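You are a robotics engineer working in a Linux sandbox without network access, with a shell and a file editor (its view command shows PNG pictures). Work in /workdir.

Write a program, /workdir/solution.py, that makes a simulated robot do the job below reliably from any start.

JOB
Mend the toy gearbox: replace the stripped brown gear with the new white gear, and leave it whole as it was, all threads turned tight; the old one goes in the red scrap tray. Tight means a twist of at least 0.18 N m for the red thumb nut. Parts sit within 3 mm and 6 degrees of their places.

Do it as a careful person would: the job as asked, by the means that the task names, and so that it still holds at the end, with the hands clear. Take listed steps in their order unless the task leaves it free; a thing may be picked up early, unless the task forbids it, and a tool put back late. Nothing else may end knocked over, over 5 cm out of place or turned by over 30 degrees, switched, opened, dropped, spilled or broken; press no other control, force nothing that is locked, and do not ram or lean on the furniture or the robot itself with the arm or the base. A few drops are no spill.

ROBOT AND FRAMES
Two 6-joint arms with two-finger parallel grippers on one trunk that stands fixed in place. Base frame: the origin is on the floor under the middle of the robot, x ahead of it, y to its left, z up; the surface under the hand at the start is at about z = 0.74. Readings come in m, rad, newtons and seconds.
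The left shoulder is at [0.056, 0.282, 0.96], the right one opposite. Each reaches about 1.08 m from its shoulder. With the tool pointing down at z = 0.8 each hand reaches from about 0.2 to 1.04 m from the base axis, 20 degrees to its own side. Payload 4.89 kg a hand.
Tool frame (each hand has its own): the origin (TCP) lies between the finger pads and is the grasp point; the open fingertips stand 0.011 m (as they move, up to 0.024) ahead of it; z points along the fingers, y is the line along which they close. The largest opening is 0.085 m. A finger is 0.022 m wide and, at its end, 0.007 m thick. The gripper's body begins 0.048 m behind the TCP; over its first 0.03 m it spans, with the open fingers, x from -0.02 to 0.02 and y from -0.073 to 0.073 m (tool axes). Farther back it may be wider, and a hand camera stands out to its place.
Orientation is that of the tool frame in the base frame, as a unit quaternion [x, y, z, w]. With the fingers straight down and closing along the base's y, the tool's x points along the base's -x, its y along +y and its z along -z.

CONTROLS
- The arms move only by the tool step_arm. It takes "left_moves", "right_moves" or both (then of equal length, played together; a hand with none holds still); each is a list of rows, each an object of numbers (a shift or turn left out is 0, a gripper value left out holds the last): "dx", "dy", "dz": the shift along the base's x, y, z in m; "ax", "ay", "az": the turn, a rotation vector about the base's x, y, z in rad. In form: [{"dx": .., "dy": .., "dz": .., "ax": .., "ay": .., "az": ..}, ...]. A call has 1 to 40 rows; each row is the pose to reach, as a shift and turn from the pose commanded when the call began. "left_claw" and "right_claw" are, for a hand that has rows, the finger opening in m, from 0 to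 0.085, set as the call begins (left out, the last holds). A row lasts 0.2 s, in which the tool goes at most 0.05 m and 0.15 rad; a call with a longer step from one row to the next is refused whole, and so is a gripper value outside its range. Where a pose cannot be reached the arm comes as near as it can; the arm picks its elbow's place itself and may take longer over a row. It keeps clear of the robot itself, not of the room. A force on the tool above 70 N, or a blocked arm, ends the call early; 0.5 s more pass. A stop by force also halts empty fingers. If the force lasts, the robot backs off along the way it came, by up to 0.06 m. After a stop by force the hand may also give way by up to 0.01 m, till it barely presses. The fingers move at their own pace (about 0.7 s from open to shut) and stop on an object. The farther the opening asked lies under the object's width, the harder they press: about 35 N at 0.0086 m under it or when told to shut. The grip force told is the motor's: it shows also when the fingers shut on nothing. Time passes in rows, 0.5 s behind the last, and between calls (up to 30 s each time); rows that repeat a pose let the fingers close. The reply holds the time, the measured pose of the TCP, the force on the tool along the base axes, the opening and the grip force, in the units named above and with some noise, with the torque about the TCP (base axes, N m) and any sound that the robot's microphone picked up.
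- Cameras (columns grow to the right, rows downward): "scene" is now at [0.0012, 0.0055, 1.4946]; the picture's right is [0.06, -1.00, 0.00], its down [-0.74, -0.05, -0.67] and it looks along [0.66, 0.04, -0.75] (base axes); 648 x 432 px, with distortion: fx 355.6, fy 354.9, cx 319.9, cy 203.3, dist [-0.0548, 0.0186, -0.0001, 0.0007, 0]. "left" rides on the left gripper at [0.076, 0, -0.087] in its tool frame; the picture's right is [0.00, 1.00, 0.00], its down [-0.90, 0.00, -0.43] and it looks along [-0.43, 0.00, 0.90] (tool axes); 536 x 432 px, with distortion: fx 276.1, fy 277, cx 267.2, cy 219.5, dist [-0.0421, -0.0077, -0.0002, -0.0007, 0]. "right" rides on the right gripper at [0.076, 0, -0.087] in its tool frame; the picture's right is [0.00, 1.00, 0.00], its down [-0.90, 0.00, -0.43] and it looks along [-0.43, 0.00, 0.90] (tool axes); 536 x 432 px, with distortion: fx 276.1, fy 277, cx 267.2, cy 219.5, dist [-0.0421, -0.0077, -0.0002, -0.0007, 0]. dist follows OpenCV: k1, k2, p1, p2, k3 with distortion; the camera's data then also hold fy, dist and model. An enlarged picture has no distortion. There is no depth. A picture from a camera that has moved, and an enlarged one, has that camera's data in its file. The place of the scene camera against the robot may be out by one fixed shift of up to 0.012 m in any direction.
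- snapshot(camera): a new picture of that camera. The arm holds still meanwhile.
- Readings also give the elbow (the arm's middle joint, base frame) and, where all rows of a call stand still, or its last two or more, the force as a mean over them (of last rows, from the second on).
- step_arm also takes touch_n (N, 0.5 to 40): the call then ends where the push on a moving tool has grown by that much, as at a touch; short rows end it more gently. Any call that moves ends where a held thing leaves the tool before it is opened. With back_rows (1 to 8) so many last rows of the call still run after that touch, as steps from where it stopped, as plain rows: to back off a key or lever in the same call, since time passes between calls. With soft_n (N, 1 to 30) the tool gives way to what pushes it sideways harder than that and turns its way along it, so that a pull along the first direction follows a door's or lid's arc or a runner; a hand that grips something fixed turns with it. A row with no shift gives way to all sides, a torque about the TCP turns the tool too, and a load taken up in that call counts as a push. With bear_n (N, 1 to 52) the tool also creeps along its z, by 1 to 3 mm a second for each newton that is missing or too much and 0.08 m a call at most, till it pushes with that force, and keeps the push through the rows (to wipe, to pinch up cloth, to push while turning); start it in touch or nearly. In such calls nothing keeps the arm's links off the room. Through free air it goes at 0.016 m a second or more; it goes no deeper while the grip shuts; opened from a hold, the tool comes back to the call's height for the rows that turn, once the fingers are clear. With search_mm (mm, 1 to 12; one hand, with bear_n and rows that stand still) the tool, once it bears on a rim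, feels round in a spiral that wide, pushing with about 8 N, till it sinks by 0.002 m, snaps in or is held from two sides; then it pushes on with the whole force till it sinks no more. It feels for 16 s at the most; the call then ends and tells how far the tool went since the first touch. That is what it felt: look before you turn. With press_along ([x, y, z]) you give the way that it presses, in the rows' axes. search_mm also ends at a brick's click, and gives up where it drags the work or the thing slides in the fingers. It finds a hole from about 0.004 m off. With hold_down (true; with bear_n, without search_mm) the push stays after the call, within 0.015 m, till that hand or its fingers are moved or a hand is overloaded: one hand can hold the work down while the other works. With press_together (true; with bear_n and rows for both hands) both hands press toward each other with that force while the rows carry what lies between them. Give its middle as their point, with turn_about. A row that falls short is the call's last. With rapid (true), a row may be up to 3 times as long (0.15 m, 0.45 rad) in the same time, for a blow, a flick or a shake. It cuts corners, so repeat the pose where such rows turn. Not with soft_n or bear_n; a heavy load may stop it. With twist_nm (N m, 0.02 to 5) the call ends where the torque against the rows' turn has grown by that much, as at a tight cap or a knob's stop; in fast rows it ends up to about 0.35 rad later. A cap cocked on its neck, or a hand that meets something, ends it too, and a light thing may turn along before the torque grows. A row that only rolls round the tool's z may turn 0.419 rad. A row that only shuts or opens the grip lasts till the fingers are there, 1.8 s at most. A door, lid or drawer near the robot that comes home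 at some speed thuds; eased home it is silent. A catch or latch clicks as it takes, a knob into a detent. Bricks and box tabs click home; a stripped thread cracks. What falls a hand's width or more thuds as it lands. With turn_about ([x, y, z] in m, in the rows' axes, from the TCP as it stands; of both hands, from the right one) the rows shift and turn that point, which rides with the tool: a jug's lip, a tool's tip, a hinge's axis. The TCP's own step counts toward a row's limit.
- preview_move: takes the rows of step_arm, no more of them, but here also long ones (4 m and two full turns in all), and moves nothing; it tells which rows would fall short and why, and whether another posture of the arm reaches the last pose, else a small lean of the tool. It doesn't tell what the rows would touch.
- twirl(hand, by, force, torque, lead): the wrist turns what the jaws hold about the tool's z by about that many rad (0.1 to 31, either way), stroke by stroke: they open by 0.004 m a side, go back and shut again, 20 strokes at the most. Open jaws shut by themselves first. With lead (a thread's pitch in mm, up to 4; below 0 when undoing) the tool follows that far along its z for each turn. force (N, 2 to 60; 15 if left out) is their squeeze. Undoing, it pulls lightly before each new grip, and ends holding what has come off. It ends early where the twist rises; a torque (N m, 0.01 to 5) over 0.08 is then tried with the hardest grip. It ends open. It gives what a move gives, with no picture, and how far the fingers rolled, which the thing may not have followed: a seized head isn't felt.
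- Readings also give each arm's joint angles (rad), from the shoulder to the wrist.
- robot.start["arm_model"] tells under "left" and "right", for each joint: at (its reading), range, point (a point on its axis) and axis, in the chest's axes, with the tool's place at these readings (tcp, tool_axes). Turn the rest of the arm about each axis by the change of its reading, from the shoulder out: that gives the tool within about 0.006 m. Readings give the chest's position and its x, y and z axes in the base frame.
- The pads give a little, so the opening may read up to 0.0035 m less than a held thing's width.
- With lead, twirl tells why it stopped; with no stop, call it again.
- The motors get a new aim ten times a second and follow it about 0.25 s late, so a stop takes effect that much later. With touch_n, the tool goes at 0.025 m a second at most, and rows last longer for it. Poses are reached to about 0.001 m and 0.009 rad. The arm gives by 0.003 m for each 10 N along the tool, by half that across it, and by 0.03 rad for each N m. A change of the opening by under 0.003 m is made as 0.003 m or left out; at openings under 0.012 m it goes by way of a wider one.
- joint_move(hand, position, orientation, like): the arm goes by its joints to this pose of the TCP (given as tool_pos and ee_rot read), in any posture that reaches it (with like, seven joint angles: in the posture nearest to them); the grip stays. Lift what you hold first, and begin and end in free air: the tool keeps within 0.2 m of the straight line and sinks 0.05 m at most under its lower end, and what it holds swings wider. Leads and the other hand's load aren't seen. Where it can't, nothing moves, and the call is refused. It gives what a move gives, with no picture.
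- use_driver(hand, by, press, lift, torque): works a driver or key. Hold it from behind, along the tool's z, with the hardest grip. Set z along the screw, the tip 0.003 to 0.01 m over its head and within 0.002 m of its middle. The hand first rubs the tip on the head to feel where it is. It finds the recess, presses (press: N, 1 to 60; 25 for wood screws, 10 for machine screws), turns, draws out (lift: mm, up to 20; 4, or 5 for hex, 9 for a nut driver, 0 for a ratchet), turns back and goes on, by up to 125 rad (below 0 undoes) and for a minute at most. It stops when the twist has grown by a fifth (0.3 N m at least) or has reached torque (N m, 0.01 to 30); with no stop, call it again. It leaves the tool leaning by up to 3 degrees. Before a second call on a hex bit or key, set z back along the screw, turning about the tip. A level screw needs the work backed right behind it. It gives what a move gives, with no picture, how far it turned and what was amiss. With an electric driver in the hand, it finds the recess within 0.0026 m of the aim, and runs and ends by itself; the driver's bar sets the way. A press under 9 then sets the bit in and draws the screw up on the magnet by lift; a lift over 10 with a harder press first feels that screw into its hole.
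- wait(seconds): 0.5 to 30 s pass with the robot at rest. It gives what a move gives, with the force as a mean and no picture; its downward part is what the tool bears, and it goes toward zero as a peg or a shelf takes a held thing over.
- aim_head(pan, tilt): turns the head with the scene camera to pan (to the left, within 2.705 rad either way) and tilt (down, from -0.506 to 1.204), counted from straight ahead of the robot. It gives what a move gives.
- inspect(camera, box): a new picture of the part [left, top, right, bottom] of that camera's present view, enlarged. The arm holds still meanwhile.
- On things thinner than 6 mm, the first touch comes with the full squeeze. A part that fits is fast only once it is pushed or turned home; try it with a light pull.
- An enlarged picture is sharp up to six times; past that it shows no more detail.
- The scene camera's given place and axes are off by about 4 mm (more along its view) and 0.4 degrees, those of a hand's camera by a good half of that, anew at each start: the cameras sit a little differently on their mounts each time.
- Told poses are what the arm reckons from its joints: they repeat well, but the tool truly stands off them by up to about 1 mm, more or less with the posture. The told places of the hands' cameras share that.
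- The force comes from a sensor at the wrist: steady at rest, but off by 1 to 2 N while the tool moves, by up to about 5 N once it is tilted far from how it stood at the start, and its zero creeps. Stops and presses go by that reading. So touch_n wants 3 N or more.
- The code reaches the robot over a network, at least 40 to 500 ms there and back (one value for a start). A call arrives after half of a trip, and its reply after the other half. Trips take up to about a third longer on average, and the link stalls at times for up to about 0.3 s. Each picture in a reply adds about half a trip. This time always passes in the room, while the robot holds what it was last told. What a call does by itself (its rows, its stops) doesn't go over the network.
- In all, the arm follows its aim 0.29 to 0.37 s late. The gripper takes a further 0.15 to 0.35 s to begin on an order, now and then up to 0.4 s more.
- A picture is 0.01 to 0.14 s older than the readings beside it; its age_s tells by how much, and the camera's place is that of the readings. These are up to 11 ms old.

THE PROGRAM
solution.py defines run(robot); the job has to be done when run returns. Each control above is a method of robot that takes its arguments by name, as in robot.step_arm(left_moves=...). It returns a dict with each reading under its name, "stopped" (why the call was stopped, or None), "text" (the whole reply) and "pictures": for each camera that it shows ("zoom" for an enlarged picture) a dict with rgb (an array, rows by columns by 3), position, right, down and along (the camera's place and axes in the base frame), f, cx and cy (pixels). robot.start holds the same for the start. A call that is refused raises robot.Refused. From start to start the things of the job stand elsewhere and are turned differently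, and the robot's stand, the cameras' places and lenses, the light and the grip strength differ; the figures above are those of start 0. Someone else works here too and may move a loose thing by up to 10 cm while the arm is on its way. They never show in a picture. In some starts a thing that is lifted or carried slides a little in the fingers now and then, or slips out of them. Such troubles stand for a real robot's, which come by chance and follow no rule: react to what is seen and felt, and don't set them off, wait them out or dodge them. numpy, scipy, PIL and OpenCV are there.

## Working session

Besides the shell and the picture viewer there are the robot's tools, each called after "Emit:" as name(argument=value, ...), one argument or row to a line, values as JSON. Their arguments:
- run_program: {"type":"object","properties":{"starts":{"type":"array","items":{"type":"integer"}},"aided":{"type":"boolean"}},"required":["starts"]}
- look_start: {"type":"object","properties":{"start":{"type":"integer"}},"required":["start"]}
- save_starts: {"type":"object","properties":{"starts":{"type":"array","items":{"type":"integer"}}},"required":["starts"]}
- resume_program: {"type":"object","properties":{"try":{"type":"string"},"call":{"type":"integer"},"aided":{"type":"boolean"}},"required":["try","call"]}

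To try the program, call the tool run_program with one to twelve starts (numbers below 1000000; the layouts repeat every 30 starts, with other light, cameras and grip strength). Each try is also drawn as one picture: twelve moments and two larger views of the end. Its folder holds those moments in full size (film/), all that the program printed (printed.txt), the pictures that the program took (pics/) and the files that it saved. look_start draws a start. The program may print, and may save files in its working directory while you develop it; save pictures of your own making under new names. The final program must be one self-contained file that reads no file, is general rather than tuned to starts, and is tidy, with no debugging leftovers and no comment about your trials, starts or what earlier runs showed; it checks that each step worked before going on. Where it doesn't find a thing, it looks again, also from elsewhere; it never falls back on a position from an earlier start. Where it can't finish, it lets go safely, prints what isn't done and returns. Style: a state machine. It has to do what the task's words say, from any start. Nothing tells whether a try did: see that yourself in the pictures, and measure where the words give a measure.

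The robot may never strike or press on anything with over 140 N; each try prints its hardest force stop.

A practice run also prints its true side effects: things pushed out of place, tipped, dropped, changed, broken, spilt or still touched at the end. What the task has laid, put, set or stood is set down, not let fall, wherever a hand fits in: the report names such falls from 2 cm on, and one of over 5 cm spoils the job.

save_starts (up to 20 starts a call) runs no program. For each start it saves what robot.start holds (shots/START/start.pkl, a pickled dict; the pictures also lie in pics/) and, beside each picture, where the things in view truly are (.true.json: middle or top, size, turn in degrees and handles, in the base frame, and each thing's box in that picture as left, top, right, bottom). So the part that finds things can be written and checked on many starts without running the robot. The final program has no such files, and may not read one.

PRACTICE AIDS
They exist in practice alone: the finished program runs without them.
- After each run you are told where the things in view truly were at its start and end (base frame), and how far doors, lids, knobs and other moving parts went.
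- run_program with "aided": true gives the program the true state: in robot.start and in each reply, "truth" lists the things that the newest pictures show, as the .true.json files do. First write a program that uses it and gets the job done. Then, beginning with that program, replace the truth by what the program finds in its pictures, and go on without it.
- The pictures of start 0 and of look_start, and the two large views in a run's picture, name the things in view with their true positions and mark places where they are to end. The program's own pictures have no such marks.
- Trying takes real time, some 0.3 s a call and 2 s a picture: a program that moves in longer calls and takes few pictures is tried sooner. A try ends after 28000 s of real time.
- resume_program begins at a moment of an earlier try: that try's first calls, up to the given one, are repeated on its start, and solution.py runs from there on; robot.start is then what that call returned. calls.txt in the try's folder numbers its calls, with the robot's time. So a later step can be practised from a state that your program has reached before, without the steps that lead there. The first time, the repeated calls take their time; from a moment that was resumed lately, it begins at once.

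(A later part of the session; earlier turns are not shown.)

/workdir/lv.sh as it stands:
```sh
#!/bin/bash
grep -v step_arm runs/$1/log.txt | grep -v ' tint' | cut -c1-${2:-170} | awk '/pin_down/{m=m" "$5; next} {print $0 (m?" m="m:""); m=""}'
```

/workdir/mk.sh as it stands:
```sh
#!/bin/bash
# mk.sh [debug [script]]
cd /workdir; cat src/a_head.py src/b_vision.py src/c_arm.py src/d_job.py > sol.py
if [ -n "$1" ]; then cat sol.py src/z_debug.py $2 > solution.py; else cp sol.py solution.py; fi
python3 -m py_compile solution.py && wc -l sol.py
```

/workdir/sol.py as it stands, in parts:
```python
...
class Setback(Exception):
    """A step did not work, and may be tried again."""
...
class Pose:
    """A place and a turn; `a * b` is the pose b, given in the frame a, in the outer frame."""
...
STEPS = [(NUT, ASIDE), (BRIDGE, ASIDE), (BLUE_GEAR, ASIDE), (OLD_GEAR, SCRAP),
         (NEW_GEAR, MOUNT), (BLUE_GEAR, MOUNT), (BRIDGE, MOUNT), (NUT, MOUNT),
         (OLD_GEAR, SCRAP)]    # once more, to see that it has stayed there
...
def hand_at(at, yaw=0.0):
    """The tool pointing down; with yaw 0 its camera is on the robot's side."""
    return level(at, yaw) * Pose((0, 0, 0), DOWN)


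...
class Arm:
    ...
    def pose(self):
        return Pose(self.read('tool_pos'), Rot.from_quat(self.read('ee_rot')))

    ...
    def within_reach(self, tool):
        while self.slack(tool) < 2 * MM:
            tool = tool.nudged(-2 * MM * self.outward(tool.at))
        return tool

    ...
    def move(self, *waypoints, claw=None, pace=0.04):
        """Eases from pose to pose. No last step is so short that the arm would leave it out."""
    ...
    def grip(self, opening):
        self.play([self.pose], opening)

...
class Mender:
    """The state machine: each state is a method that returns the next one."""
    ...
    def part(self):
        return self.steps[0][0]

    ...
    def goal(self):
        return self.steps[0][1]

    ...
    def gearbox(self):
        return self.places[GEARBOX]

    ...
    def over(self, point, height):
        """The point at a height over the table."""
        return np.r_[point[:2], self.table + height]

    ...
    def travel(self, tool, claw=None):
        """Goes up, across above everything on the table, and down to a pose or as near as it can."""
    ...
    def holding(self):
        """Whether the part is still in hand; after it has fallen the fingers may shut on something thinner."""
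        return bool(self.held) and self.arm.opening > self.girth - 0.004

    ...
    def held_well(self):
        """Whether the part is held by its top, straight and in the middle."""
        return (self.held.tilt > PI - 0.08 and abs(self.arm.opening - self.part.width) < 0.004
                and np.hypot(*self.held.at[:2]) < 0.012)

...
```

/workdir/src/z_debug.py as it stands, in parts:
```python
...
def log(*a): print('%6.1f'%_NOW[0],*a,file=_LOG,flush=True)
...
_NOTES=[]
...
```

```bash
cd /workdir && ./lv.sh 024_start11 190 | awk '$1>400' | grep -vE 'SPOT|POSTS' | head -130
```

```text
PRINT The red thumb nut is laid aside.
PRINT The clear bridge is laid aside.
PRINT The blue gear is laid aside.
PRINT The stripped brown gear is in the scrap tray.
 404.6   RECOG new white gear err [1.36 0.14 0.3 ] tilt 0.0/0 yaw 0.0/9.0 at [0.962, -0.179, 0.751] m= 0.42
 408.9   RECOG new white gear err [0.05 0.27 0.3 ] tilt 0.0/0 yaw 0.0/9.0 at [0.962, -0.179, 0.751] m= 0.43
 408.9 STATE pick_up new white gear 
 408.9   PLAN new white gear at [ 90.48 -48.63  -0.  ] lean [ 2. -8.] yaw 15 w 16/32 held [ 1.67  0.   34.78] [-0.15  0.   -0.99] intr 0.0 low 9.5
 419.0 STATE carry new white gear 
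 419.0 STATE put_aside new white gear 
 435.4 STATE check new white gear 
 437.4   RECOG new white gear err [ 0.05 -0.09  0.3 ] tilt 0.0/0 yaw -105.2/-97.0 at [0.854, -0.322, 0.751] m= 0.43
 437.4 STATE recover new white gear the new white gear is not mounted yet
PRINT Trying again: the new white gear is not mounted yet.
 440.1 STATE prepare new white gear 
 442.6 STATE seek new white gear 
 445.6   RECOG new white gear err [ 0.05 -0.22  0.3 ] tilt 0.0/0 yaw -105.2/-97.0 at [0.854, -0.322, 0.751] m= 0.43
 445.6 STATE pick_up new white gear 
 445.6   PLAN new white gear at [ -16.95 -192.15   -0.  ] lean [0. 0.] yaw -90 w 16/32 held [ 0.   -0.   33.26] [-0.  0. -1.] intr 0.0 low 9.5
 455.3 STATE carry new white gear 
 455.3   HAND new white gear [ 0.21  0.01 32.39] err [0.46 0.35 1.41] tilt 0.0/0 yaw -105.2/-97.0 at [0.854, -0.322, 0.779] m= 0.28
 455.3 STATE mount new white gear 
 462.3   HAND new white gear [ 0.34  0.01 32.24] err [0.45 0.42 1.26] tilt 0.2/0 yaw -104.4/-96.0 at [0.87, -0.097, 0.799] m= 0.28
 472.2 STATE check new white gear 
 473.6   RECOG new white gear err [-0.17 -0.07  0.3 ] tilt 0.0/0 yaw -89.7/-96.0 at [0.871, -0.097, 0.763] m= 0.35
PRINT The new white gear is mounted.
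 473.6 STATE prepare blue gear 
 476.3 STATE seek blue gear 
 479.6   RECOG blue gear err [-0.08 -0.35  0.8 ] tilt 0.0/0 yaw -90.0/-90.0 at [0.767, -0.065, 0.756] m= 0.54
 479.6 STATE pick_up blue gear 
 479.6   PLAN blue gear at [-104.47   64.79   -0.  ] lean [0. 0.] yaw -90 w 18/34 held [ 0.    0.   46.21] [-0. -0. -1.] intr 0.0 low 22.5
 489.1 STATE carry blue gear 
 489.1   HAND blue gear [ 0.82 -0.01 46.26] err [0.19 0.35 0.74] tilt 0.0/1 yaw -90.0/-90.0 at [0.767, -0.065, 0.784] m= 0.43
 489.1 STATE mount blue gear 
 493.8   HAND blue gear [ 0.76 -0.   46.32] err [-0.7  -0.4   0.78] tilt 0.0/1 yaw -90.0/-90.0 at [0.872, -0.13, 0.834] m= 0.42
 505.9 STATE check blue gear 
 507.3   RECOG blue gear err [ 0.23 -0.11  0.8 ] tilt 0.0/0 yaw -89.9/-90.0 at [0.872, -0.13, 0.768] m= 0.45
PRINT The blue gear is mounted.
 507.3 STATE prepare clear bridge 
 509.8 STATE seek clear bridge 
 512.7   RECOG clear bridge err [-0.16  0.41  0.3 ] tilt 0.0/0 yaw -90.2/-90.0 at [0.775, -0.269, 0.745] m= 0.89
 512.7 STATE pick_up clear bridge 
 512.7   PLAN clear bridge at [ -96.13 -138.25   -0.  ] lean [0. 0.] yaw -90 w 22/38 held [ 0.   -0.   25.56] [-0.  0. -1.] intr 0.0 low 2.0
 522.7 STATE carry clear bridge 
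 522.7   HAND clear bridge [ 0.35 -0.08 25.15] err [-0.44 -0.34  0.15] tilt 0.1/0 yaw -90.1/-90.0 at [0.775, -0.268, 0.773] m= 0.83
 522.7 STATE mount clear bridge 
 528.8   HAND clear bridge [ 0.22 -0.05 25.18] err [-0.71  0.23  0.12] tilt 0.1/0 yaw -90.0/-90.0 at [0.872, -0.13, 0.823] m= 0.87
 537.9 STATE check clear bridge 
 539.1   RECOG clear bridge err [-0.16  0.58  0.3 ] tilt 0.0/0 yaw -90.1/-90.0 at [0.871, -0.131, 0.791] m= 0.95
PRINT The clear bridge is mounted.
 539.1 INJECT believed flip
 539.1 STATE prepare red thumb nut 
 541.6 STATE seek red thumb nut 
 564.7   NOSTUDY red thumb nut clue [-102.    -1.2] truth ([0.777, -0.131, 0.747], 0, 91.0) m= 0.12
 589.0   STUDY red thumb nut clue [-94.8  -1.2] err [ 0.2  -0.    1.39] tilt 179.5/0 yaw -123.3/91.0 at [0.777, -0.131, 0.747] m= 0.59
 589.0 STATE pick_up red thumb nut 
 589.0   PLAN red thumb nut at [-94.34  -0.57  15.09] lean [0. 0.] yaw -93 w 26/42 held [-0.06  0.    9.33] [ 0.01 -0.    1.  ] intr 0.0 low 1.0
 602.1 STATE carry red thumb nut 
 602.1 STATE put_aside red thumb nut 
 616.9 STATE check red thumb nut 
 642.2   STUDY red thumb nut clue [-114.   24.] err [-0.   -0.08  1.64] tilt 91.2/90 yaw -85.3/9.0 at [0.757, -0.104, 0.753] m= 0.33
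 642.2 STATE recover red thumb nut the red thumb nut is not mounted yet
PRINT Trying again: the red thumb nut is not mounted yet.
 646.7 STATE prepare red thumb nut 
 649.5 STATE seek red thumb nut 
 672.3   STUDY red thumb nut clue [-114.   24.] err [-0.09 -0.31  1.52] tilt 91.0/90 yaw -82.0/9.0 at [0.757, -0.104, 0.753] m= 0.34
 672.3 STATE pick_up red thumb nut 
 672.3   PLAN red thumb nut at [-113.49   19.02   14.34] lean [-17.  -3.] yaw -82 w 26/42 held [-6.72  0.   18.28] [ 0.96 -0.   -0.28] intr 0.0 low 4.3
 686.6 STATE carry red thumb nut 
 686.6 STATE put_aside red thumb nut 
 702.3 STATE check red thumb nut 
 706.7   RECOG red thumb nut err [-0.22  0.31  0.3 ] tilt 0.0/180 yaw 90.6/-43.0 at [0.759, -0.111, 0.747] m= 0.96
 706.7 STATE recover red thumb nut the red thumb nut is not mounted yet
PRINT Trying again: the red thumb nut is not mounted yet.
 709.4 STATE prepare red thumb nut 
 711.8 STATE seek red thumb nut 
 714.8   RECOG red thumb nut err [-0.11 -0.02  0.3 ] tilt 0.0/180 yaw 90.6/-43.0 at [0.759, -0.111, 0.747] m= 0.96
 714.8 STATE pick_up red thumb nut 
 714.8   PLAN red thumb nut at [-112.65   19.36   -0.  ] lean [0. 0.] yaw -89 w 26/42 held [ 0.    0.   25.83] [-0.  0. -1.] intr 0.0 low 2.5
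 725.6 STATE carry red thumb nut 
 725.6   HAND red thumb nut [ 0.41  0.03 25.23] err [-0.23 -0.06  0.17] tilt 0.0/180 yaw 90.6/-44.0 at [0.759, -0.111, 0.775] m= 0.86
 725.6 STATE mount red thumb nut 
 730.8   HAND red thumb nut [ 0.48  0.06 25.13] err [0.1  0.61 1.17] tilt 0.0/180 yaw 90.1/-45.0 at [0.872, -0.13, 0.825] m= 0.87
 736.3 STATE tighten red thumb nut 
 764.5       twirl 0 {'hand': 'right', 'by': 6.283185307179586, 'force': 15, 'lead': 1.0, 'torque': 0.26} [ 872.  -131.   821.8] F [0.0, 0.0, -0.2] w 38.0  6.283
 794.9       twirl 0 {'hand': 'right', 'by': 6.283185307179586, 'force': 15, 'lead': 1.0, 'torque': 0.26} [ 872.5 -130.6  825.6] F [-0.1, 0.5, -0.1] w 38.4  6.283
 825.6       twirl 0 {'hand': 'right', 'by': 6.283185307179586, 'force': 15, 'lead': 1.0, 'torque': 0.26} [ 872.3 -131.   826.1] F [0.3, 0.2, -0.3] w 38.4  6.283
 856.5       twirl 0 {'hand': 'right', 'by': 6.283185307179586, 'force': 15, 'lead': 1.0, 'torque': 0.26} [ 872.5 -131.1  826.1] F [0.0, 0.6, 0.2] w 38.4  6.283
 857.7 STATE recover red thumb nut the nut does not get tight
PRINT Trying again: the nut does not get tight.
 859.7 STATE prepare red thumb nut 
 861.7 STATE seek red thumb nut 
 884.4   STUDY red thumb nut clue [ 7.2 -1.2] err [-0.15  0.27  1.13] tilt 179.7/180 yaw 128.7/-44.0 at [0.873, -0.131, 0.803] m= 0.60
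 884.4 STATE pick_up red thumb nut 
 884.4   PLAN red thumb nut at [ 0.26 -0.17 70.83] lean [-17.  -3.] yaw -81 w 26/42 held [-2.1  -0.   12.15] [ 0.3  -0.    0.95] intr 0.0 low 56.2
 902.9 STATE carry red thumb nut 
 902.9 STATE put_aside red thumb nut 
 918.0 STATE check red thumb nut 
 943.3   STUDY red thumb nut clue [-116.4   14.4] err [-0.38  0.25  0.84] tilt 89.2/90 yaw 77.3/0.0 at [0.756, -0.114, 0.753] m= 0.34
 943.3 STATE recover red thumb nut the red thumb nut is not mounted yet
PRINT Trying again: the red thumb nut is not mounted yet.
 947.6 STATE prepare red thumb nut 
 950.4 STATE seek red thumb nut 
 973.4   STUDY red thumb nut clue [-116.4   14.4] err [0.02 0.12 1.76] tilt 90.3/90 yaw -111.8/0.0 at [0.756, -0.114, 0.753] m= 0.34
 973.4 STATE pick_up red thumb nut 
 973.4   PLAN red thumb nut at [-116.42    9.47   14.5 ] lean [-17.  -0.] yaw -89 w 26/42 held [-6.7   0.   18.36] [ 0.96 -0.   -0.29] intr 0.0 low 4.5
 987.5 STATE carry red thumb nut 
 987.5 STATE put_aside red thumb nut 
1003.1 STATE check red thumb nut 
1007.5   RECOG red thumb nut err [0.29 0.   0.3 ] tilt 0.0/0 yaw 90.3/46.0 at [0.759, -0.113, 0.747] m= 0.96
1007.5 STATE recover red thumb nut the red thumb nut is not mounted yet
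PRINT Trying again: the red thumb nut is not mounted yet.
1010.2 STATE prepare red thumb nut 
1012.6 STATE seek red thumb nut 
1015.6   RECOG red thumb nut err [0.16 0.32 0.3 ] tilt 0.0/0 yaw 90.3/46.0 at [0.759, -0.113, 0.747] m= 0.96
1015.6 STATE pick_up red thumb nut 
1015.6   PLAN red thumb nut at [-113.45   17.83   -0.  ] lean [0. 0.] yaw -90 w 26/42 held [-0.    0.   25.83] [-0. -0. -1.] intr 0.0 low 2.5
1026.5 STATE carry red thumb nut 
1026.5   HAND red thumb nut [ 0.06  0.05 25.49] err [-0.09  0.66  1.11] tilt 0.0/0 yaw 90.3/46.0 at [0.759, -0.113, 0.774] m= 0.86
1026.5 STATE mount red thumb nut 
1031.8   HAND red thumb nut [ 0.07  0.07 25.44] err [-0.19  0.06  0.46] tilt 0.3/0 yaw 90.9/46.0 at [0.873, -0.131, 0.825] m= 0.86
1037.6 STATE tighten red thumb nut 
1066.4       twirl 0 {'hand': 'right', 'by': 6.283185307179586, 'force': 15, 'lead': 1.0, 'torque': 0.26} [ 871.9 -130.1  827.6] F [0.5, 0.2, 0.8] w 38.4  6.283
1097.4       twirl 0 {'hand': 'right', 'by': 6.283185307179586, 'force': 15, 'lead': 1.0, 'torque': 0.26} [ 872.9 -130.3  824. ] F [0.1, 0.2, -0.5] w 38.0  6.283
1127.7       twirl 0 {'hand': 'right', 'by': 6.283185307179586, 'force': 15, 'lead': 1.0, 'torque': 0.26} [ 873.1 -130.4  823.5] F [-0.1, 0.5, 0.0] w 38.4  6.283
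1158.1       twirl 0 {'hand': 'right', 'by': 6.283185307179586, 'force': 15, 'lead': 1.0, 'torque': 0.26} [ 871.8 -128.7  824. ] F [0.1, 0.2, 0.4] w 38.4  6.283
1188.1       twirl 0 {'hand': 'right', 'by': 6.283185307179586, 'force': 15, 'lead': 1.0, 'torque': 0.26} [ 871.9 -129.3  824.2] F [0.4, 0.0, 0.6] w 38.4  6.283
1219.1       twirl 0 {'hand': 'right', 'by': 6.283185307179586, 'force': 15, 'lead': 1.0, 'torque': 0.26} [ 871.6 -129.8  824.4] F [0.4, 0.0, -0.1] w 38.4  6.283
1233.5       twirl 0 {'hand': 'right', 'by': 6.283185307179586, 'force': 15, 'lead': 1.0, 'torque': 0.26} [ 871.7 -129.8  824.6] F [-0.1, 0.5, -0.2] w 38.4 the twist at the wrist rose to the
1234.7 STATE check red thumb nut 
```

```bash
cd /workdir && cat > drop.py <<'E'

# rough drops
_SALT,_COUNT=1,2
_POOL=[3,4,5,2,4,5,6,7]
def _setup(m):
    rng=np.random.default_rng(int(abs(m.robot.start['right_tool_pos'][0])*1e4)+1000*_SALT)
    todo={STEPS[i] for i in rng.choice(_POOL,_COUNT,replace=False)}
    f=Mender.carry
    def carry(s):
        if s.steps[0] in todo and s.holding() and s.held_well():
            todo.discard(s.steps[0]);arm=s.arm
            at=s.over(s.gearbox.at[:2]+[rng.uniform(-.11,-.03),rng.uniform(-.08,.08)],0.135)
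            s.travel(hand_at(at,s.work_yaw))
            t=arm.pose*Pose((0,0,0),Rot.from_rotvec([0,-rng.uniform(0.7,1.1),0]))
            arm.move(arm.within_reach(t))
            log('INJECT',s.part.name,(arm.pose.at-s.gearbox.at)*1e3);_NOTES.append('inj '+s.part.name.split()[-2]+' '+s.goal[:5])
            arm.grip(arm.opening+0.012);arm.grip(0.0)
            arm.move(hand_at(at,s.work_yaw))
            raise Setback('dropped')
        return f(s)
    Mender.carry=carry
E
./mk.sh debug drop.py
```

```text
1304 sol.py
```

Emit:
run_program(
  starts=[0,1,6,15,16,17,18,19],
  aided=true,
)

```text
start 0: the program ran to its end; ended at 777 s after 235 calls; force stops 0; side effects: none; picture: runs/025_start0/film.png
truly, at the start (base frame, m): gearbox case middle [0.722, 0.02, 0.776], turned -90.0 degrees; new white gear middle [0.615, 0.086, 0.751], turned 137.0 degrees; orange gear middle [0.722, -0.009, 0.759], turned -90.0 degrees; green gear middle [0.722, -0.042, 0.762], turned -90.0 degrees; blue gear middle [0.722, 0.02, 0.768], turned -90.0 degrees; clear bridge middle [0.722, 0.02, 0.791], turned -90.0 degrees; red thumb nut middle [0.722, 0.02, 0.803], turned -90.0 degrees; stripped brown gear middle [0.722, 0.053, 0.763], turned -90.0 degrees; scrap tray top [0.59, 0.222, 0.744], turned -88.0 degrees; red lamp lens middle [0.587, -0.355, 0.747], turned -90.0 degrees; red scrap tray middle [0.59, 0.222, 0.752], turned -88.0 degrees; green power button middle [0.587, -0.41, 0.752], turned -90.0 degrees; circuit board middle [0.702, -0.345, 0.748], turned 0.0 degrees
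truly, at the end (base frame, m): gearbox case middle [0.722, 0.02, 0.776], turned -90.0 degrees; new white gear middle [0.722, 0.054, 0.763], turned 137.0 degrees; orange gear middle [0.723, -0.008, 0.759], turned -90.0 degrees; green gear middle [0.723, -0.041, 0.762], turned -89.0 degrees; blue gear middle [0.722, 0.021, 0.768], turned -114.0 degrees; clear bridge middle [0.722, 0.021, 0.791], turned -89.0 degrees; red thumb nut middle [0.722, 0.02, 0.803], turned 79.0 degrees; stripped brown gear middle [0.589, 0.225, 0.755], turned 30.0 degrees; scrap tray top [0.59, 0.222, 0.744], turned -88.0 degrees; red scrap tray middle [0.59, 0.222, 0.752], turned -88.0 degrees; gearbox leaflet middle [0.996, -0.08, 0.873], turned -82.0 degrees; circuit board middle [0.702, -0.345, 0.748], turned 0.0 degrees
Trying again: dropped.
Trying again: dropped.
The gearbox is mended.
VERDICT ok t=776 ['inj brown in th', 'inj blue mount']

start 1: the program ran to its end; ended at 797 s after 260 calls; force stops 0; side effects: none; picture: runs/025_start1/film.png
truly, at the start (base frame, m): gearbox case middle [0.722, -0.13, 0.776], turned -90.0 degrees; new white gear middle [0.852, -0.161, 0.751], turned -9.0 degrees; orange gear middle [0.722, -0.159, 0.759], turned -90.0 degrees; green gear middle [0.722, -0.192, 0.762], turned -90.0 degrees; blue gear middle [0.722, -0.13, 0.768], turned -90.0 degrees; clear bridge middle [0.722, -0.13, 0.791], turned -90.0 degrees; red thumb nut middle [0.722, -0.13, 0.803], turned -90.0 degrees; stripped brown gear middle [0.722, -0.097, 0.763], turned -90.0 degrees; scrap tray top [0.708, 0.065, 0.744], turned -80.0 degrees; circuit board middle [0.702, -0.495, 0.748], turned 0.0 degrees; red lamp lens middle [0.587, -0.505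, 0.747], turned -90.0 degrees; red scrap tray middle [0.708, 0.065, 0.752], turned -80.0 degrees; green power button middle [0.587, -0.56, 0.752], turned -90.0 degrees; handset case middle [0.597, -0.68, 0.748], turned -90.0 degrees; handset cover middle [0.827, -0.68, 0.76], turned -90.0 degrees
truly, at the end (base frame, m): gearbox case middle [0.722, -0.13, 0.776], turned -90.0 degrees; new white gear middle [0.722, -0.096, 0.763], turned -98.0 degrees; orange gear middle [0.722, -0.158, 0.759], turned -90.0 degrees; green gear middle [0.722, -0.192, 0.762], turned -89.0 degrees; blue gear middle [0.722, -0.13, 0.768], turned -91.0 degrees; clear bridge middle [0.722, -0.13, 0.791], turned -90.0 degrees; red thumb nut middle [0.722, -0.13, 0.803], turned 81.0 degrees; stripped brown gear middle [0.708, 0.065, 0.755], turned -97.0 degrees; scrap tray top [0.708, 0.065, 0.744], turned -80.0 degrees; red scrap tray middle [0.708, 0.065, 0.752], turned -80.0 degrees; gearbox leaflet middle [1.049, -0.098, 0.873], turned -82.0 degrees; circuit board middle [0.702, -0.495, 0.748], turned 0.0 degrees
Trying again: dropped.
Trying again: dropped.
The gearbox is mended.
VERDICT ok t=797 ['inj brown in th', 'inj white mount']

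start 6: the program ran to its end; ended at 859 s after 245 calls; force stops 0; side effects: none; picture: runs/025_start6/film.png
truly, at the start (base frame, m): gearbox case middle [0.722, -0.13, 0.776], turned -90.0 degrees; new white gear middle [0.813, -0.142, 0.751], turned 97.0 degrees; orange gear middle [0.722, -0.158, 0.759], turned -90.0 degrees; green gear middle [0.722, -0.191, 0.762], turned -90.0 degrees; blue gear middle [0.722, -0.13, 0.768], turned -90.0 degrees; clear bridge middle [0.722, -0.13, 0.791], turned -90.0 degrees; red thumb nut middle [0.722, -0.13, 0.803], turned -90.0 degrees; stripped brown gear middle [0.722, -0.096, 0.763], turned -90.0 degrees; scrap tray top [0.603, -0.013, 0.744], turned -119.0 degrees; red lamp lens middle [0.587, -0.505, 0.747], turned -90.0 degrees; green power button middle [0.587, -0.56, 0.752], turned -90.0 degrees; circuit board middle [0.702, -0.495, 0.748], turned 0.0 degrees; red scrap tray middle [0.603, -0.013, 0.752], turned -119.0 degrees; handset case middle [0.597, -0.68, 0.748], turned -90.0 degrees
truly, at the end (base frame, m): gearbox case middle [0.722, -0.129, 0.776], turned -90.0 degrees; new white gear middle [0.722, -0.096, 0.763], turned 9.0 degrees; orange gear middle [0.722, -0.158, 0.759], turned -90.0 degrees; green gear middle [0.723, -0.191, 0.762], turned -89.0 degrees; blue gear middle [0.722, -0.129, 0.768], turned 157.0 degrees; clear bridge middle [0.722, -0.129, 0.791], turned -90.0 degrees; red thumb nut middle [0.722, -0.129, 0.803], turned 81.0 degrees; stripped brown gear middle [0.602, -0.012, 0.755], turned -91.0 degrees; scrap tray top [0.603, -0.012, 0.744], turned -120.0 degrees; red scrap tray middle [0.603, -0.012, 0.752], turned -120.0 degrees; gearbox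 leaflet middle [0.985, -0.218, 0.873], turned -100.0 degrees; circuit board middle [0.702, -0.495, 0.748], turned 0.0 degrees
Trying again: dropped.
Trying again: dropped.
Trying again: the blue gear is not mounted yet.
The gearbox is mended.
VERDICT ok t=858 ['inj blue laid ', 'inj blue mount']

start 15: the program ran to its end; ended at 849 s after 264 calls; force stops 0; side effects: none; picture: runs/025_start15/film.png
truly, at the start (base frame, m): gearbox case middle [0.672, -0.08, 0.776], turned -90.0 degrees; new white gear middle [0.559, -0.302, 0.751], turned -16.0 degrees; orange gear middle [0.672, -0.109, 0.759], turned -90.0 degrees; green gear middle [0.672, -0.142, 0.762], turned -90.0 degrees; blue gear middle [0.672, -0.08, 0.768], turned -90.0 degrees; clear bridge middle [0.672, -0.08, 0.791], turned -90.0 degrees; red thumb nut middle [0.672, -0.08, 0.803], turned -90.0 degrees; stripped brown gear middle [0.672, -0.047, 0.763], turned -90.0 degrees; scrap tray top [0.569, 0.11, 0.744], turned -103.0 degrees; red scrap tray middle [0.569, 0.11, 0.752], turned -103.0 degrees; red lamp lens middle [0.537, -0.455, 0.747], turned -90.0 degrees; circuit board middle [0.652, -0.445, 0.748], turned 0.0 degrees; green power button middle [0.537, -0.51, 0.752], turned -90.0 degrees
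truly, at the end (base frame, m): gearbox case middle [0.672, -0.08, 0.776], turned -90.0 degrees; new white gear middle [0.672, -0.046, 0.763], turned -17.0 degrees; orange gear middle [0.672, -0.108, 0.759], turned -90.0 degrees; green gear middle [0.673, -0.142, 0.762], turned -89.0 degrees; blue gear middle [0.672, -0.08, 0.768], turned 9.0 degrees; clear bridge middle [0.672, -0.08, 0.791], turned -90.0 degrees; red thumb nut middle [0.672, -0.08, 0.803], turned 80.0 degrees; stripped brown gear middle [0.569, 0.11, 0.755], turned -90.0 degrees; scrap tray top [0.569, 0.11, 0.744], turned -103.0 degrees; red scrap tray middle [0.569, 0.11, 0.752], turned -103.0 degrees; gearbox leaflet middle [0.952, -0.149, 0.873], turned -95.0 degrees; circuit board middle [0.652, -0.445, 0.748], turned 0.0 degrees
Trying again: dropped.
Trying again: dropped.
Trying again: the blue gear is not mounted yet.
Trying again: the fingers missed the red thumb nut.
The gearbox is mended.
VERDICT ok t=849 ['inj blue laid ', 'inj blue mount']

start 16: the program ran to its end; ended at 1274 s after 403 calls; force stops 0; side effects: none; picture: runs/025_start16/film.png
truly, at the start (base frame, m): gearbox case middle [0.672, -0.13, 0.776], turned -90.0 degrees; new white gear middle [0.654, -0.302, 0.751], turned 176.0 degrees; orange gear middle [0.672, -0.158, 0.759], turned -90.0 degrees; green gear middle [0.672, -0.191, 0.762], turned -90.0 degrees; blue gear middle [0.672, -0.13, 0.768], turned -90.0 degrees; clear bridge middle [0.672, -0.13, 0.791], turned -90.0 degrees; red thumb nut middle [0.672, -0.13, 0.803], turned -90.0 degrees; stripped brown gear middle [0.672, -0.096, 0.763], turned -90.0 degrees; scrap tray top [0.69, 0.077, 0.744], turned -84.0 degrees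; circuit board middle [0.652, -0.495, 0.748], turned 0.0 degrees; red lamp lens middle [0.537, -0.505, 0.747], turned -90.0 degrees; green power button middle [0.537, -0.56, 0.752], turned -90.0 degrees; red scrap tray middle [0.69, 0.077, 0.752], turned -84.0 degrees; handset case middle [0.547, -0.68, 0.748], turned -90.0 degrees; handset cover middle [0.777, -0.68, 0.76], turned -90.0 degrees
truly, at the end (base frame, m): gearbox case middle [0.672, -0.13, 0.776], turned -90.0 degrees; new white gear middle [0.671, -0.097, 0.763], turned 46.0 degrees; orange gear middle [0.672, -0.159, 0.759], turned -90.0 degrees; green gear middle [0.672, -0.192, 0.762], turned -90.0 degrees; blue gear middle [0.672, -0.131, 0.768], turned -84.0 degrees; clear bridge middle [0.672, -0.131, 0.791], turned -90.0 degrees; red thumb nut middle [0.157, -0.061, 0.059], turned 172.0 degrees; stripped brown gear middle [0.691, 0.078, 0.755], turned -90.0 degrees; scrap tray top [0.69, 0.077, 0.744], turned -84.0 degrees; red scrap tray middle [0.69, 0.077, 0.752], turned -84.0 degrees; gearbox leaflet middle [0.937, -0.152, 0.873], turned -80.0 degrees; circuit board middle [0.652, -0.495, 0.748], turned 0.0 degrees
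Trying again: dropped.
Trying again: the new white gear is not mounted yet.
Trying again: dropped.
Stopping: the red thumb nut is not to be found.
Not done: red thumb nut mounted; stripped brown gear in the scrap tray.
VERDICT BAD ['red thumb nut'] t=1274 ['inj white mount', 'inj thumb mount']

start 17: the program ran to its end; ended at 890 s after 287 calls; force stops 0; side effects: none; picture: runs/025_start17/film.png
truly, at the start (base frame, m): gearbox case middle [0.822, -0.08, 0.776], turned -90.0 degrees; new white gear middle [0.796, -0.262, 0.751], turned 102.0 degrees; orange gear middle [0.822, -0.108, 0.759], turned -90.0 degrees; green gear middle [0.822, -0.141, 0.762], turned -90.0 degrees; blue gear middle [0.822, -0.08, 0.768], turned -90.0 degrees; clear bridge middle [0.822, -0.08, 0.791], turned -90.0 degrees; red thumb nut middle [0.822, -0.08, 0.803], turned -90.0 degrees; stripped brown gear middle [0.822, -0.046, 0.763], turned -90.0 degrees; scrap tray top [0.711, 0.058, 0.744], turned -90.0 degrees; red lamp lens middle [0.687, -0.455, 0.747], turned -90.0 degrees; green power button middle [0.687, -0.51, 0.752], turned -90.0 degrees; red scrap tray middle [0.711, 0.058, 0.752], turned -90.0 degrees; circuit board middle [0.802, -0.445, 0.748], turned 0.0 degrees; handset case middle [0.697, -0.63, 0.748], turned -90.0 degrees
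truly, at the end (base frame, m): gearbox case middle [0.822, -0.08, 0.776], turned -90.0 degrees; new white gear middle [0.823, -0.046, 0.763], turned 117.0 degrees; orange gear middle [0.823, -0.108, 0.759], turned -89.0 degrees; green gear middle [0.823, -0.141, 0.762], turned -89.0 degrees; blue gear middle [0.822, -0.08, 0.768], turned -89.0 degrees; clear bridge middle [0.822, -0.08, 0.791], turned -90.0 degrees; red thumb nut middle [0.822, -0.08, 0.803], turned 89.0 degrees; stripped brown gear middle [0.711, 0.06, 0.755], turned -89.0 degrees; scrap tray top [0.711, 0.06, 0.744], turned -89.0 degrees; red scrap tray middle [0.711, 0.06, 0.752], turned -89.0 degrees; gearbox leaflet middle [1.106, -0.097, 0.873], turned -87.0 degrees; circuit board middle [0.802, -0.445, 0.748], turned 0.0 degrees
Trying again: dropped.
Trying again: dropped.
Trying again: the clear bridge found no footing.
Trying again: the clear bridge is not mounted yet.
Trying again: the hand did not get there.
The gearbox is mended.
VERDICT ok t=889 ['inj white mount', 'inj clear mount']

start 18: the program ran to its end; ended at 860 s after 270 calls; force stops 0; side effects: none; picture: runs/025_start18/film.png
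truly, at the start (base frame, m): gearbox case middle [0.772, -0.08, 0.776], turned -90.0 degrees; new white gear middle [0.699, -0.264, 0.751], turned 97.0 degrees; orange gear middle [0.772, -0.109, 0.759], turned -90.0 degrees; green gear middle [0.772, -0.142, 0.762], turned -90.0 degrees; blue gear middle [0.772, -0.08, 0.768], turned -90.0 degrees; clear bridge middle [0.772, -0.08, 0.791], turned -90.0 degrees; red thumb nut middle [0.772, -0.08, 0.803], turned -90.0 degrees; stripped brown gear middle [0.772, -0.047, 0.763], turned -90.0 degrees; scrap tray top [0.657, -0.005, 0.744], turned 61.0 degrees; red lamp lens middle [0.637, -0.455, 0.747], turned -90.0 degrees; green power button middle [0.637, -0.51, 0.752], turned -90.0 degrees; circuit board middle [0.752, -0.445, 0.748], turned 0.0 degrees; handset case middle [0.647, -0.63, 0.748], turned -90.0 degrees; red scrap tray middle [0.657, -0.005, 0.752], turned 61.0 degrees
truly, at the end (base frame, m): gearbox case middle [0.772, -0.08, 0.776], turned -90.0 degrees; new white gear middle [0.772, -0.047, 0.763], turned 15.0 degrees; orange gear middle [0.772, -0.109, 0.759], turned -89.0 degrees; green gear middle [0.772, -0.142, 0.762], turned -90.0 degrees; blue gear middle [0.772, -0.081, 0.768], turned -67.0 degrees; clear bridge middle [0.772, -0.081, 0.791], turned -90.0 degrees; red thumb nut middle [0.772, -0.08, 0.803], turned 78.0 degrees; stripped brown gear middle [0.658, -0.004, 0.755], turned -90.0 degrees; scrap tray top [0.657, -0.005, 0.744], turned 61.0 degrees; red scrap tray middle [0.657, -0.005, 0.752], turned 61.0 degrees; gearbox leaflet middle [0.97, -0.075, 0.873], turned -74.0 degrees; circuit board middle [0.753, -0.446, 0.748], turned -1.0 degrees
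Trying again: dropped.
Trying again: the new white gear is not mounted yet.
Trying again: dropped.
Trying again: the blue gear is not mounted yet.
The gearbox is mended.
VERDICT ok t=860 ['inj white mount', 'inj blue mount']

start 19: the program ran to its end; ended at 1021 s after 299 calls; force stops 0; side effects: none; picture: runs/025_start19/film.png
truly, at the start (base frame, m): gearbox case middle [0.872, -0.03, 0.776], turned -90.0 degrees; new white gear middle [0.713, -0.047, 0.751], turned -150.0 degrees; orange gear middle [0.872, -0.059, 0.759], turned -90.0 degrees; green gear middle [0.872, -0.092, 0.762], turned -90.0 degrees; blue gear middle [0.872, -0.03, 0.768], turned -90.0 degrees; clear bridge middle [0.872, -0.03, 0.791], turned -90.0 degrees; red thumb nut middle [0.872, -0.03, 0.803], turned -90.0 degrees; stripped brown gear middle [0.872, 0.003, 0.763], turned -90.0 degrees; scrap tray top [0.782, 0.174, 0.744], turned -78.0 degrees; red lamp lens middle [0.737, -0.405, 0.747], turned -90.0 degrees; red scrap tray middle [0.782, 0.174, 0.752], turned -78.0 degrees; green power button middle [0.737, -0.46, 0.752], turned -90.0 degrees; circuit board middle [0.852, -0.395, 0.748], turned 0.0 degrees; handset case middle [0.747, -0.58, 0.748], turned -90.0 degrees
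truly, at the end (base frame, m): gearbox case middle [0.872, -0.03, 0.776], turned -90.0 degrees; new white gear middle [0.871, 0.004, 0.763], turned -150.0 degrees; orange gear middle [0.872, -0.058, 0.759], turned -90.0 degrees; green gear middle [0.872, -0.091, 0.762], turned -90.0 degrees; blue gear middle [0.871, -0.029, 0.768], turned 64.0 degrees; clear bridge middle [0.872, -0.03, 0.791], turned -90.0 degrees; red thumb nut middle [0.872, -0.03, 0.803], turned 81.0 degrees; stripped brown gear middle [0.781, 0.173, 0.755], turned 39.0 degrees; scrap tray top [0.782, 0.174, 0.744], turned -78.0 degrees; red scrap tray middle [0.782, 0.174, 0.752], turned -78.0 degrees; gearbox leaflet middle [1.195, -0.004, 0.873], turned -84.0 degrees; circuit board middle [0.852, -0.395, 0.748], turned 0.0 degrees
Trying again: the fingers missed the blue gear.
Trying again: dropped.
Trying again: the blue gear is not mounted yet.
Trying again: the blue gear is not mounted yet.
Trying again: dropped.
The gearbox is mended.
VERDICT ok t=1020 ['inj blue mount', 'inj thumb mount']
```

```bash
cd /workdir; for s in 0 1 6 15 16 17 18 19; do echo == $s; ./lv.sh 025_start$s 200 | grep -E 'STUDY|recover|INJECT|NORECOG' | head -16; awk '/STATE/{if(st=="mount")printf "%s:%d ",p,n; st=$3;p=$5;n=0} /HAND/{n++} END{print ""}' runs/025_start$s/log.txt; done
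```

```text
== 0
 351.6 INJECT stripped brown gear [-29.92 -61.08 134.5 ]
 357.0 STATE recover stripped brown gear dropped
 381.8   STUDY stripped brown gear clue [-105.6 -136.8] err [ 0.64 -0.67 -0.51] tilt 0.2/0 yaw 68.7/25.0 at [0.616, -0.117, 0.751] m= 0.27
 466.7 INJECT blue gear [-57.37  -9.41 135.2 ]
 472.0 STATE recover blue gear dropped
 495.6   STUDY blue gear clue [-69.6 -38.4] err [ 0.43 -0.44 -0.03] tilt 41.0/41 yaw -145.3/-120.0 at [0.653, -0.019, 0.757] m= 0.40
white:1 gear:1 bridge:1 thumb:1 
== 1
 346.9 INJECT stripped brown gear [-99.06  72.61 134.7 ]
 352.7 STATE recover stripped brown gear dropped
 376.5   STUDY stripped brown gear clue [-99.6  43.2] err [-0.12  0.25  0.16] tilt 0.1/0 yaw -8.3/-91.0 at [0.622, -0.087, 0.751] m= 0.38
 431.6 INJECT new white gear [-34.79 -42.6  135.  ]
 437.4 STATE recover new white gear dropped
 460.4   STUDY new white gear clue [-79.2 -66. ] err [ 0.39 -0.51  0.41] tilt 0.2/0 yaw -113.7/-92.0 at [0.642, -0.195, 0.751] m= 0.30
white:1 gear:1 bridge:4 thumb:1 
== 6
 330.4 INJECT blue gear [-42.8  -77.99 135.1 ]
 337.1 STATE recover blue gear dropped
 359.8   STUDY blue gear clue [ -45.6 -151.2] err [0.56 0.02 0.88] tilt 40.7/41 yaw -57.9/-132.0 at [0.68, -0.285, 0.757] m= 0.31
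 493.9 INJECT blue gear [-90.99  63.69 135.  ]
 499.8 STATE recover blue gear dropped
 525.6   STUDY blue gear clue [-70.8  52.8] err [0.01 0.13 0.91] tilt 40.8/41 yaw -5.5/-113.0 at [0.654, -0.076, 0.757] m= 0.33
 560.3 STATE recover blue gear the blue gear is not mounted yet
white:1 gear:1 bridge:1 thumb:1 
== 15
 313.1 INJECT blue gear [-57.42  -7.14 134.5 ]
 318.4 STATE recover blue gear dropped
 339.4   STUDY blue gear clue [-133.2 -172.8] err [-0.26  0.22 -0.45] tilt 42.1/42 yaw -175.5/81.0 at [0.546, -0.266, 0.757] m= 0.37
 469.3 INJECT blue gear [-94.45 -26.62 135.1 ]
 474.7 STATE recover blue gear dropped
 498.0   STUDY blue gear clue [-102.  -66.] err [-0.66 -0.51 -0.37] tilt 40.9/41 yaw -102.9/5.0 at [0.573, -0.143, 0.757] m= 0.39
 526.4 STATE recover blue gear the blue gear is not mounted yet
 594.5 STATE recover red thumb nut the fingers missed the red thumb nut
 600.9   NORECOG red thumb nut truth ([0.545, -0.173, 0.747], 0, 90.0) m= 0.14
 620.3   STUDY red thumb nut clue [-128.4  -92.4] err [-0.39 -0.12 -0.89] tilt 0.4/0 yaw -106.1/90.0 at [0.545, -0.173, 0.747] m= 0.63
white:1 gear:1 bridge:1 thumb:1 
== 16
 422.9 INJECT new white gear [-84.15  -0.76 135.  ]
 428.9 STATE recover new white gear dropped
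 455.6   NOSTUDY new white gear clue [-88.8 -69.6] truth ([0.599, -0.205, 0.753], 132, -64.0) m= 0.07
 480.9   STUDY new white gear clue [-78.  -80.4] err [ 0.03 -0.38  0.97] tilt 131.9/132 yaw -139.2/-64.0 at [0.599, -0.205, 0.753] m= 0.30
 538.4   STUDY new white gear clue [-157.2 -208.8] err [0.29 0.06 1.09] tilt 0.2/0 yaw 56.4/42.0 at [0.514, -0.339, 0.751] m= 0.35
 544.2 STATE recover new white gear the new white gear is not mounted yet
 672.1 INJECT red thumb nut [-46.95  33.97 135.4 ]
 678.9 STATE recover red thumb nut dropped
 685.9   NORECOG red thumb nut truth ([0.157, -0.061, 0.059], 90, 172.0) m= 0.07
 708.1   NOSTUDY red thumb nut clue [ -6.  170.4] truth ([0.157, -0.061, 0.059], 90, 172.0) m= 0.13
 732.0   NOSTUDY red thumb nut clue [-15.6 247.2] truth ([0.157, -0.061, 0.059], 90, 172.0) m= 0.11
 755.9   NOSTUDY red thumb nut clue [ 61.2 174. ] truth ([0.157, -0.061, 0.059], 90, 172.0) m= 0.12
 780.0   NOSTUDY red thumb nut clue [ 0.  85.2] truth ([0.157, -0.061, 0.059], 90, 172.0) m= 0.04
 804.7   NOSTUDY red thumb nut clue [ 52.8 171.6] truth ([0.157, -0.061, 0.059], 90, 172.0) m= 0.13
 828.6   NOSTUDY red thumb nut clue [ -1.2 165.6] truth ([0.157, -0.061, 0.059], 90, 172.0) m= 0.13
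 852.6   NOSTUDY red thumb nut clue [-18.  248.4] truth ([0.157, -0.061, 0.059], 90, 172.0) m= 0.13
white:1 gear:1 bridge:1 
== 17
 394.1 INJECT new white gear [-91.31 -33.61 135.4 ]
 399.9 STATE recover new white gear dropped
 423.6   STUDY new white gear clue [-99.6 -57.6] err [0.57 0.58 0.7 ] tilt 0.1/0 yaw 68.7/112.0 at [0.723, -0.137, 0.751] m= 0.29
 501.4 INJECT clear bridge [-70.41  42.58 135.  ]
 507.5 STATE recover clear bridge dropped
 513.7   NORECOG clear bridge truth ([0.74, -0.137, 0.745], 0, -106.0) m= 0.25
 533.8   STUDY clear bridge clue [-82. -58.] err [-0.04  0.    0.37] tilt 1.1/0 yaw 74.3/-106.0 at [0.74, -0.137, 0.745] m= 0.75
 555.8 STATE recover clear bridge the clear bridge found no footing
 597.5 STATE recover clear bridge the clear bridge is not mounted yet
 631.9 STATE recover clear bridge the hand did not get there
 640.9   NORECOG red thumb nut truth ([0.682, -0.081, 0.747], 0, 102.0) m= 0.28
 660.6   STUDY red thumb nut clue [-141.6   -2.4] err [-0.11 -0.26  0.96] tilt 0.7/0 yaw 176.7/102.0 at [0.682, -0.081, 0.747] m= 0.49
white:1 gear:1 bridge:1 thumb:1 
== 18
 379.4 INJECT new white gear [-76.25 -39.69 135.  ]
 384.8 STATE recover new white gear dropped
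 407.8   STUDY new white gear clue [-76.8 -73.2] err [ 0.42 -0.05  0.35] tilt 132.0/132 yaw -66.7/10.0 at [0.692, -0.147, 0.753] m= 0.24
 460.2   STUDY new white gear clue [  -6. -270.] err [-0.65 -0.37  0.89] tilt 0.1/0 yaw 68.7/8.0 at [0.767, -0.35, 0.751] m= 0.37
 464.6 STATE recover new white gear the new white gear is not mounted yet
 517.6 INJECT blue gear [-89.04 -31.78 134.9 ]
 524.0 STATE recover blue gear dropped
 547.1   STUDY blue gear clue [-110.4 -139.2] err [-0.51  0.08  0.74] tilt 40.6/41 yaw 59.6/-48.0 at [0.664, -0.221, 0.757] m= 0.34
 579.3 STATE recover blue gear the blue gear is not mounted yet
white:1 gear:1 bridge:1 thumb:1 
== 19
 439.1 STATE recover blue gear the fingers missed the blue gear
 446.9   NORECOG blue gear truth ([0.699, -0.003, 0.756], 0, -92.0) m= 0.06
 468.3   STUDY blue gear clue [-174.    27.6] err [-0.28 -0.41 -0.76] tilt 0.0/0 yaw 128.9/-92.0 at [0.699, -0.003, 0.756] m= 0.48
 489.4 INJECT blue gear [-100.74  -42.84  135.5 ]
 495.8 STATE recover blue gear dropped
 521.4   STUDY blue gear clue [-64.8 -70.8] err [ 0.12 -0.73 -1.01] tilt 144.0/144 yaw -118.8/-129.0 at [0.807, -0.102, 0.758] m= 0.30
 597.5   STUDY blue gear clue [-141.6   34.8] err [-0.47 -0.59 -1.86] tilt 42.8/43 yaw -70.4/49.0 at [0.73, 0.005, 0.758] m= 0.35
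 597.5 STATE recover blue gear the blue gear is not mounted yet
 627.5   STUDY blue gear clue [-142.8   33.6] err [-0.28 -0.44 -1.57] tilt 42.8/43 yaw -79.8/49.0 at [0.73, 0.005, 0.758] m= 0.39
 658.2 STATE recover blue gear the blue gear is not mounted yet
 746.3 INJECT red thumb nut [-161.16    4.03  135.3 ]
 753.0 STATE recover red thumb nut dropped
 760.0   NORECOG red thumb nut truth ([0.712, 0.043, 0.747], 0, 97.0) m= 0.15
 781.4   STUDY red thumb nut clue [-159.6   73.2] err [ 0.38 -0.28 -1.03] tilt 0.8/0 yaw -26.0/97.0 at [0.712, 0.043, 0.747] m= 0.62
white:1 gear:1 bridge:1 thumb:1 
```

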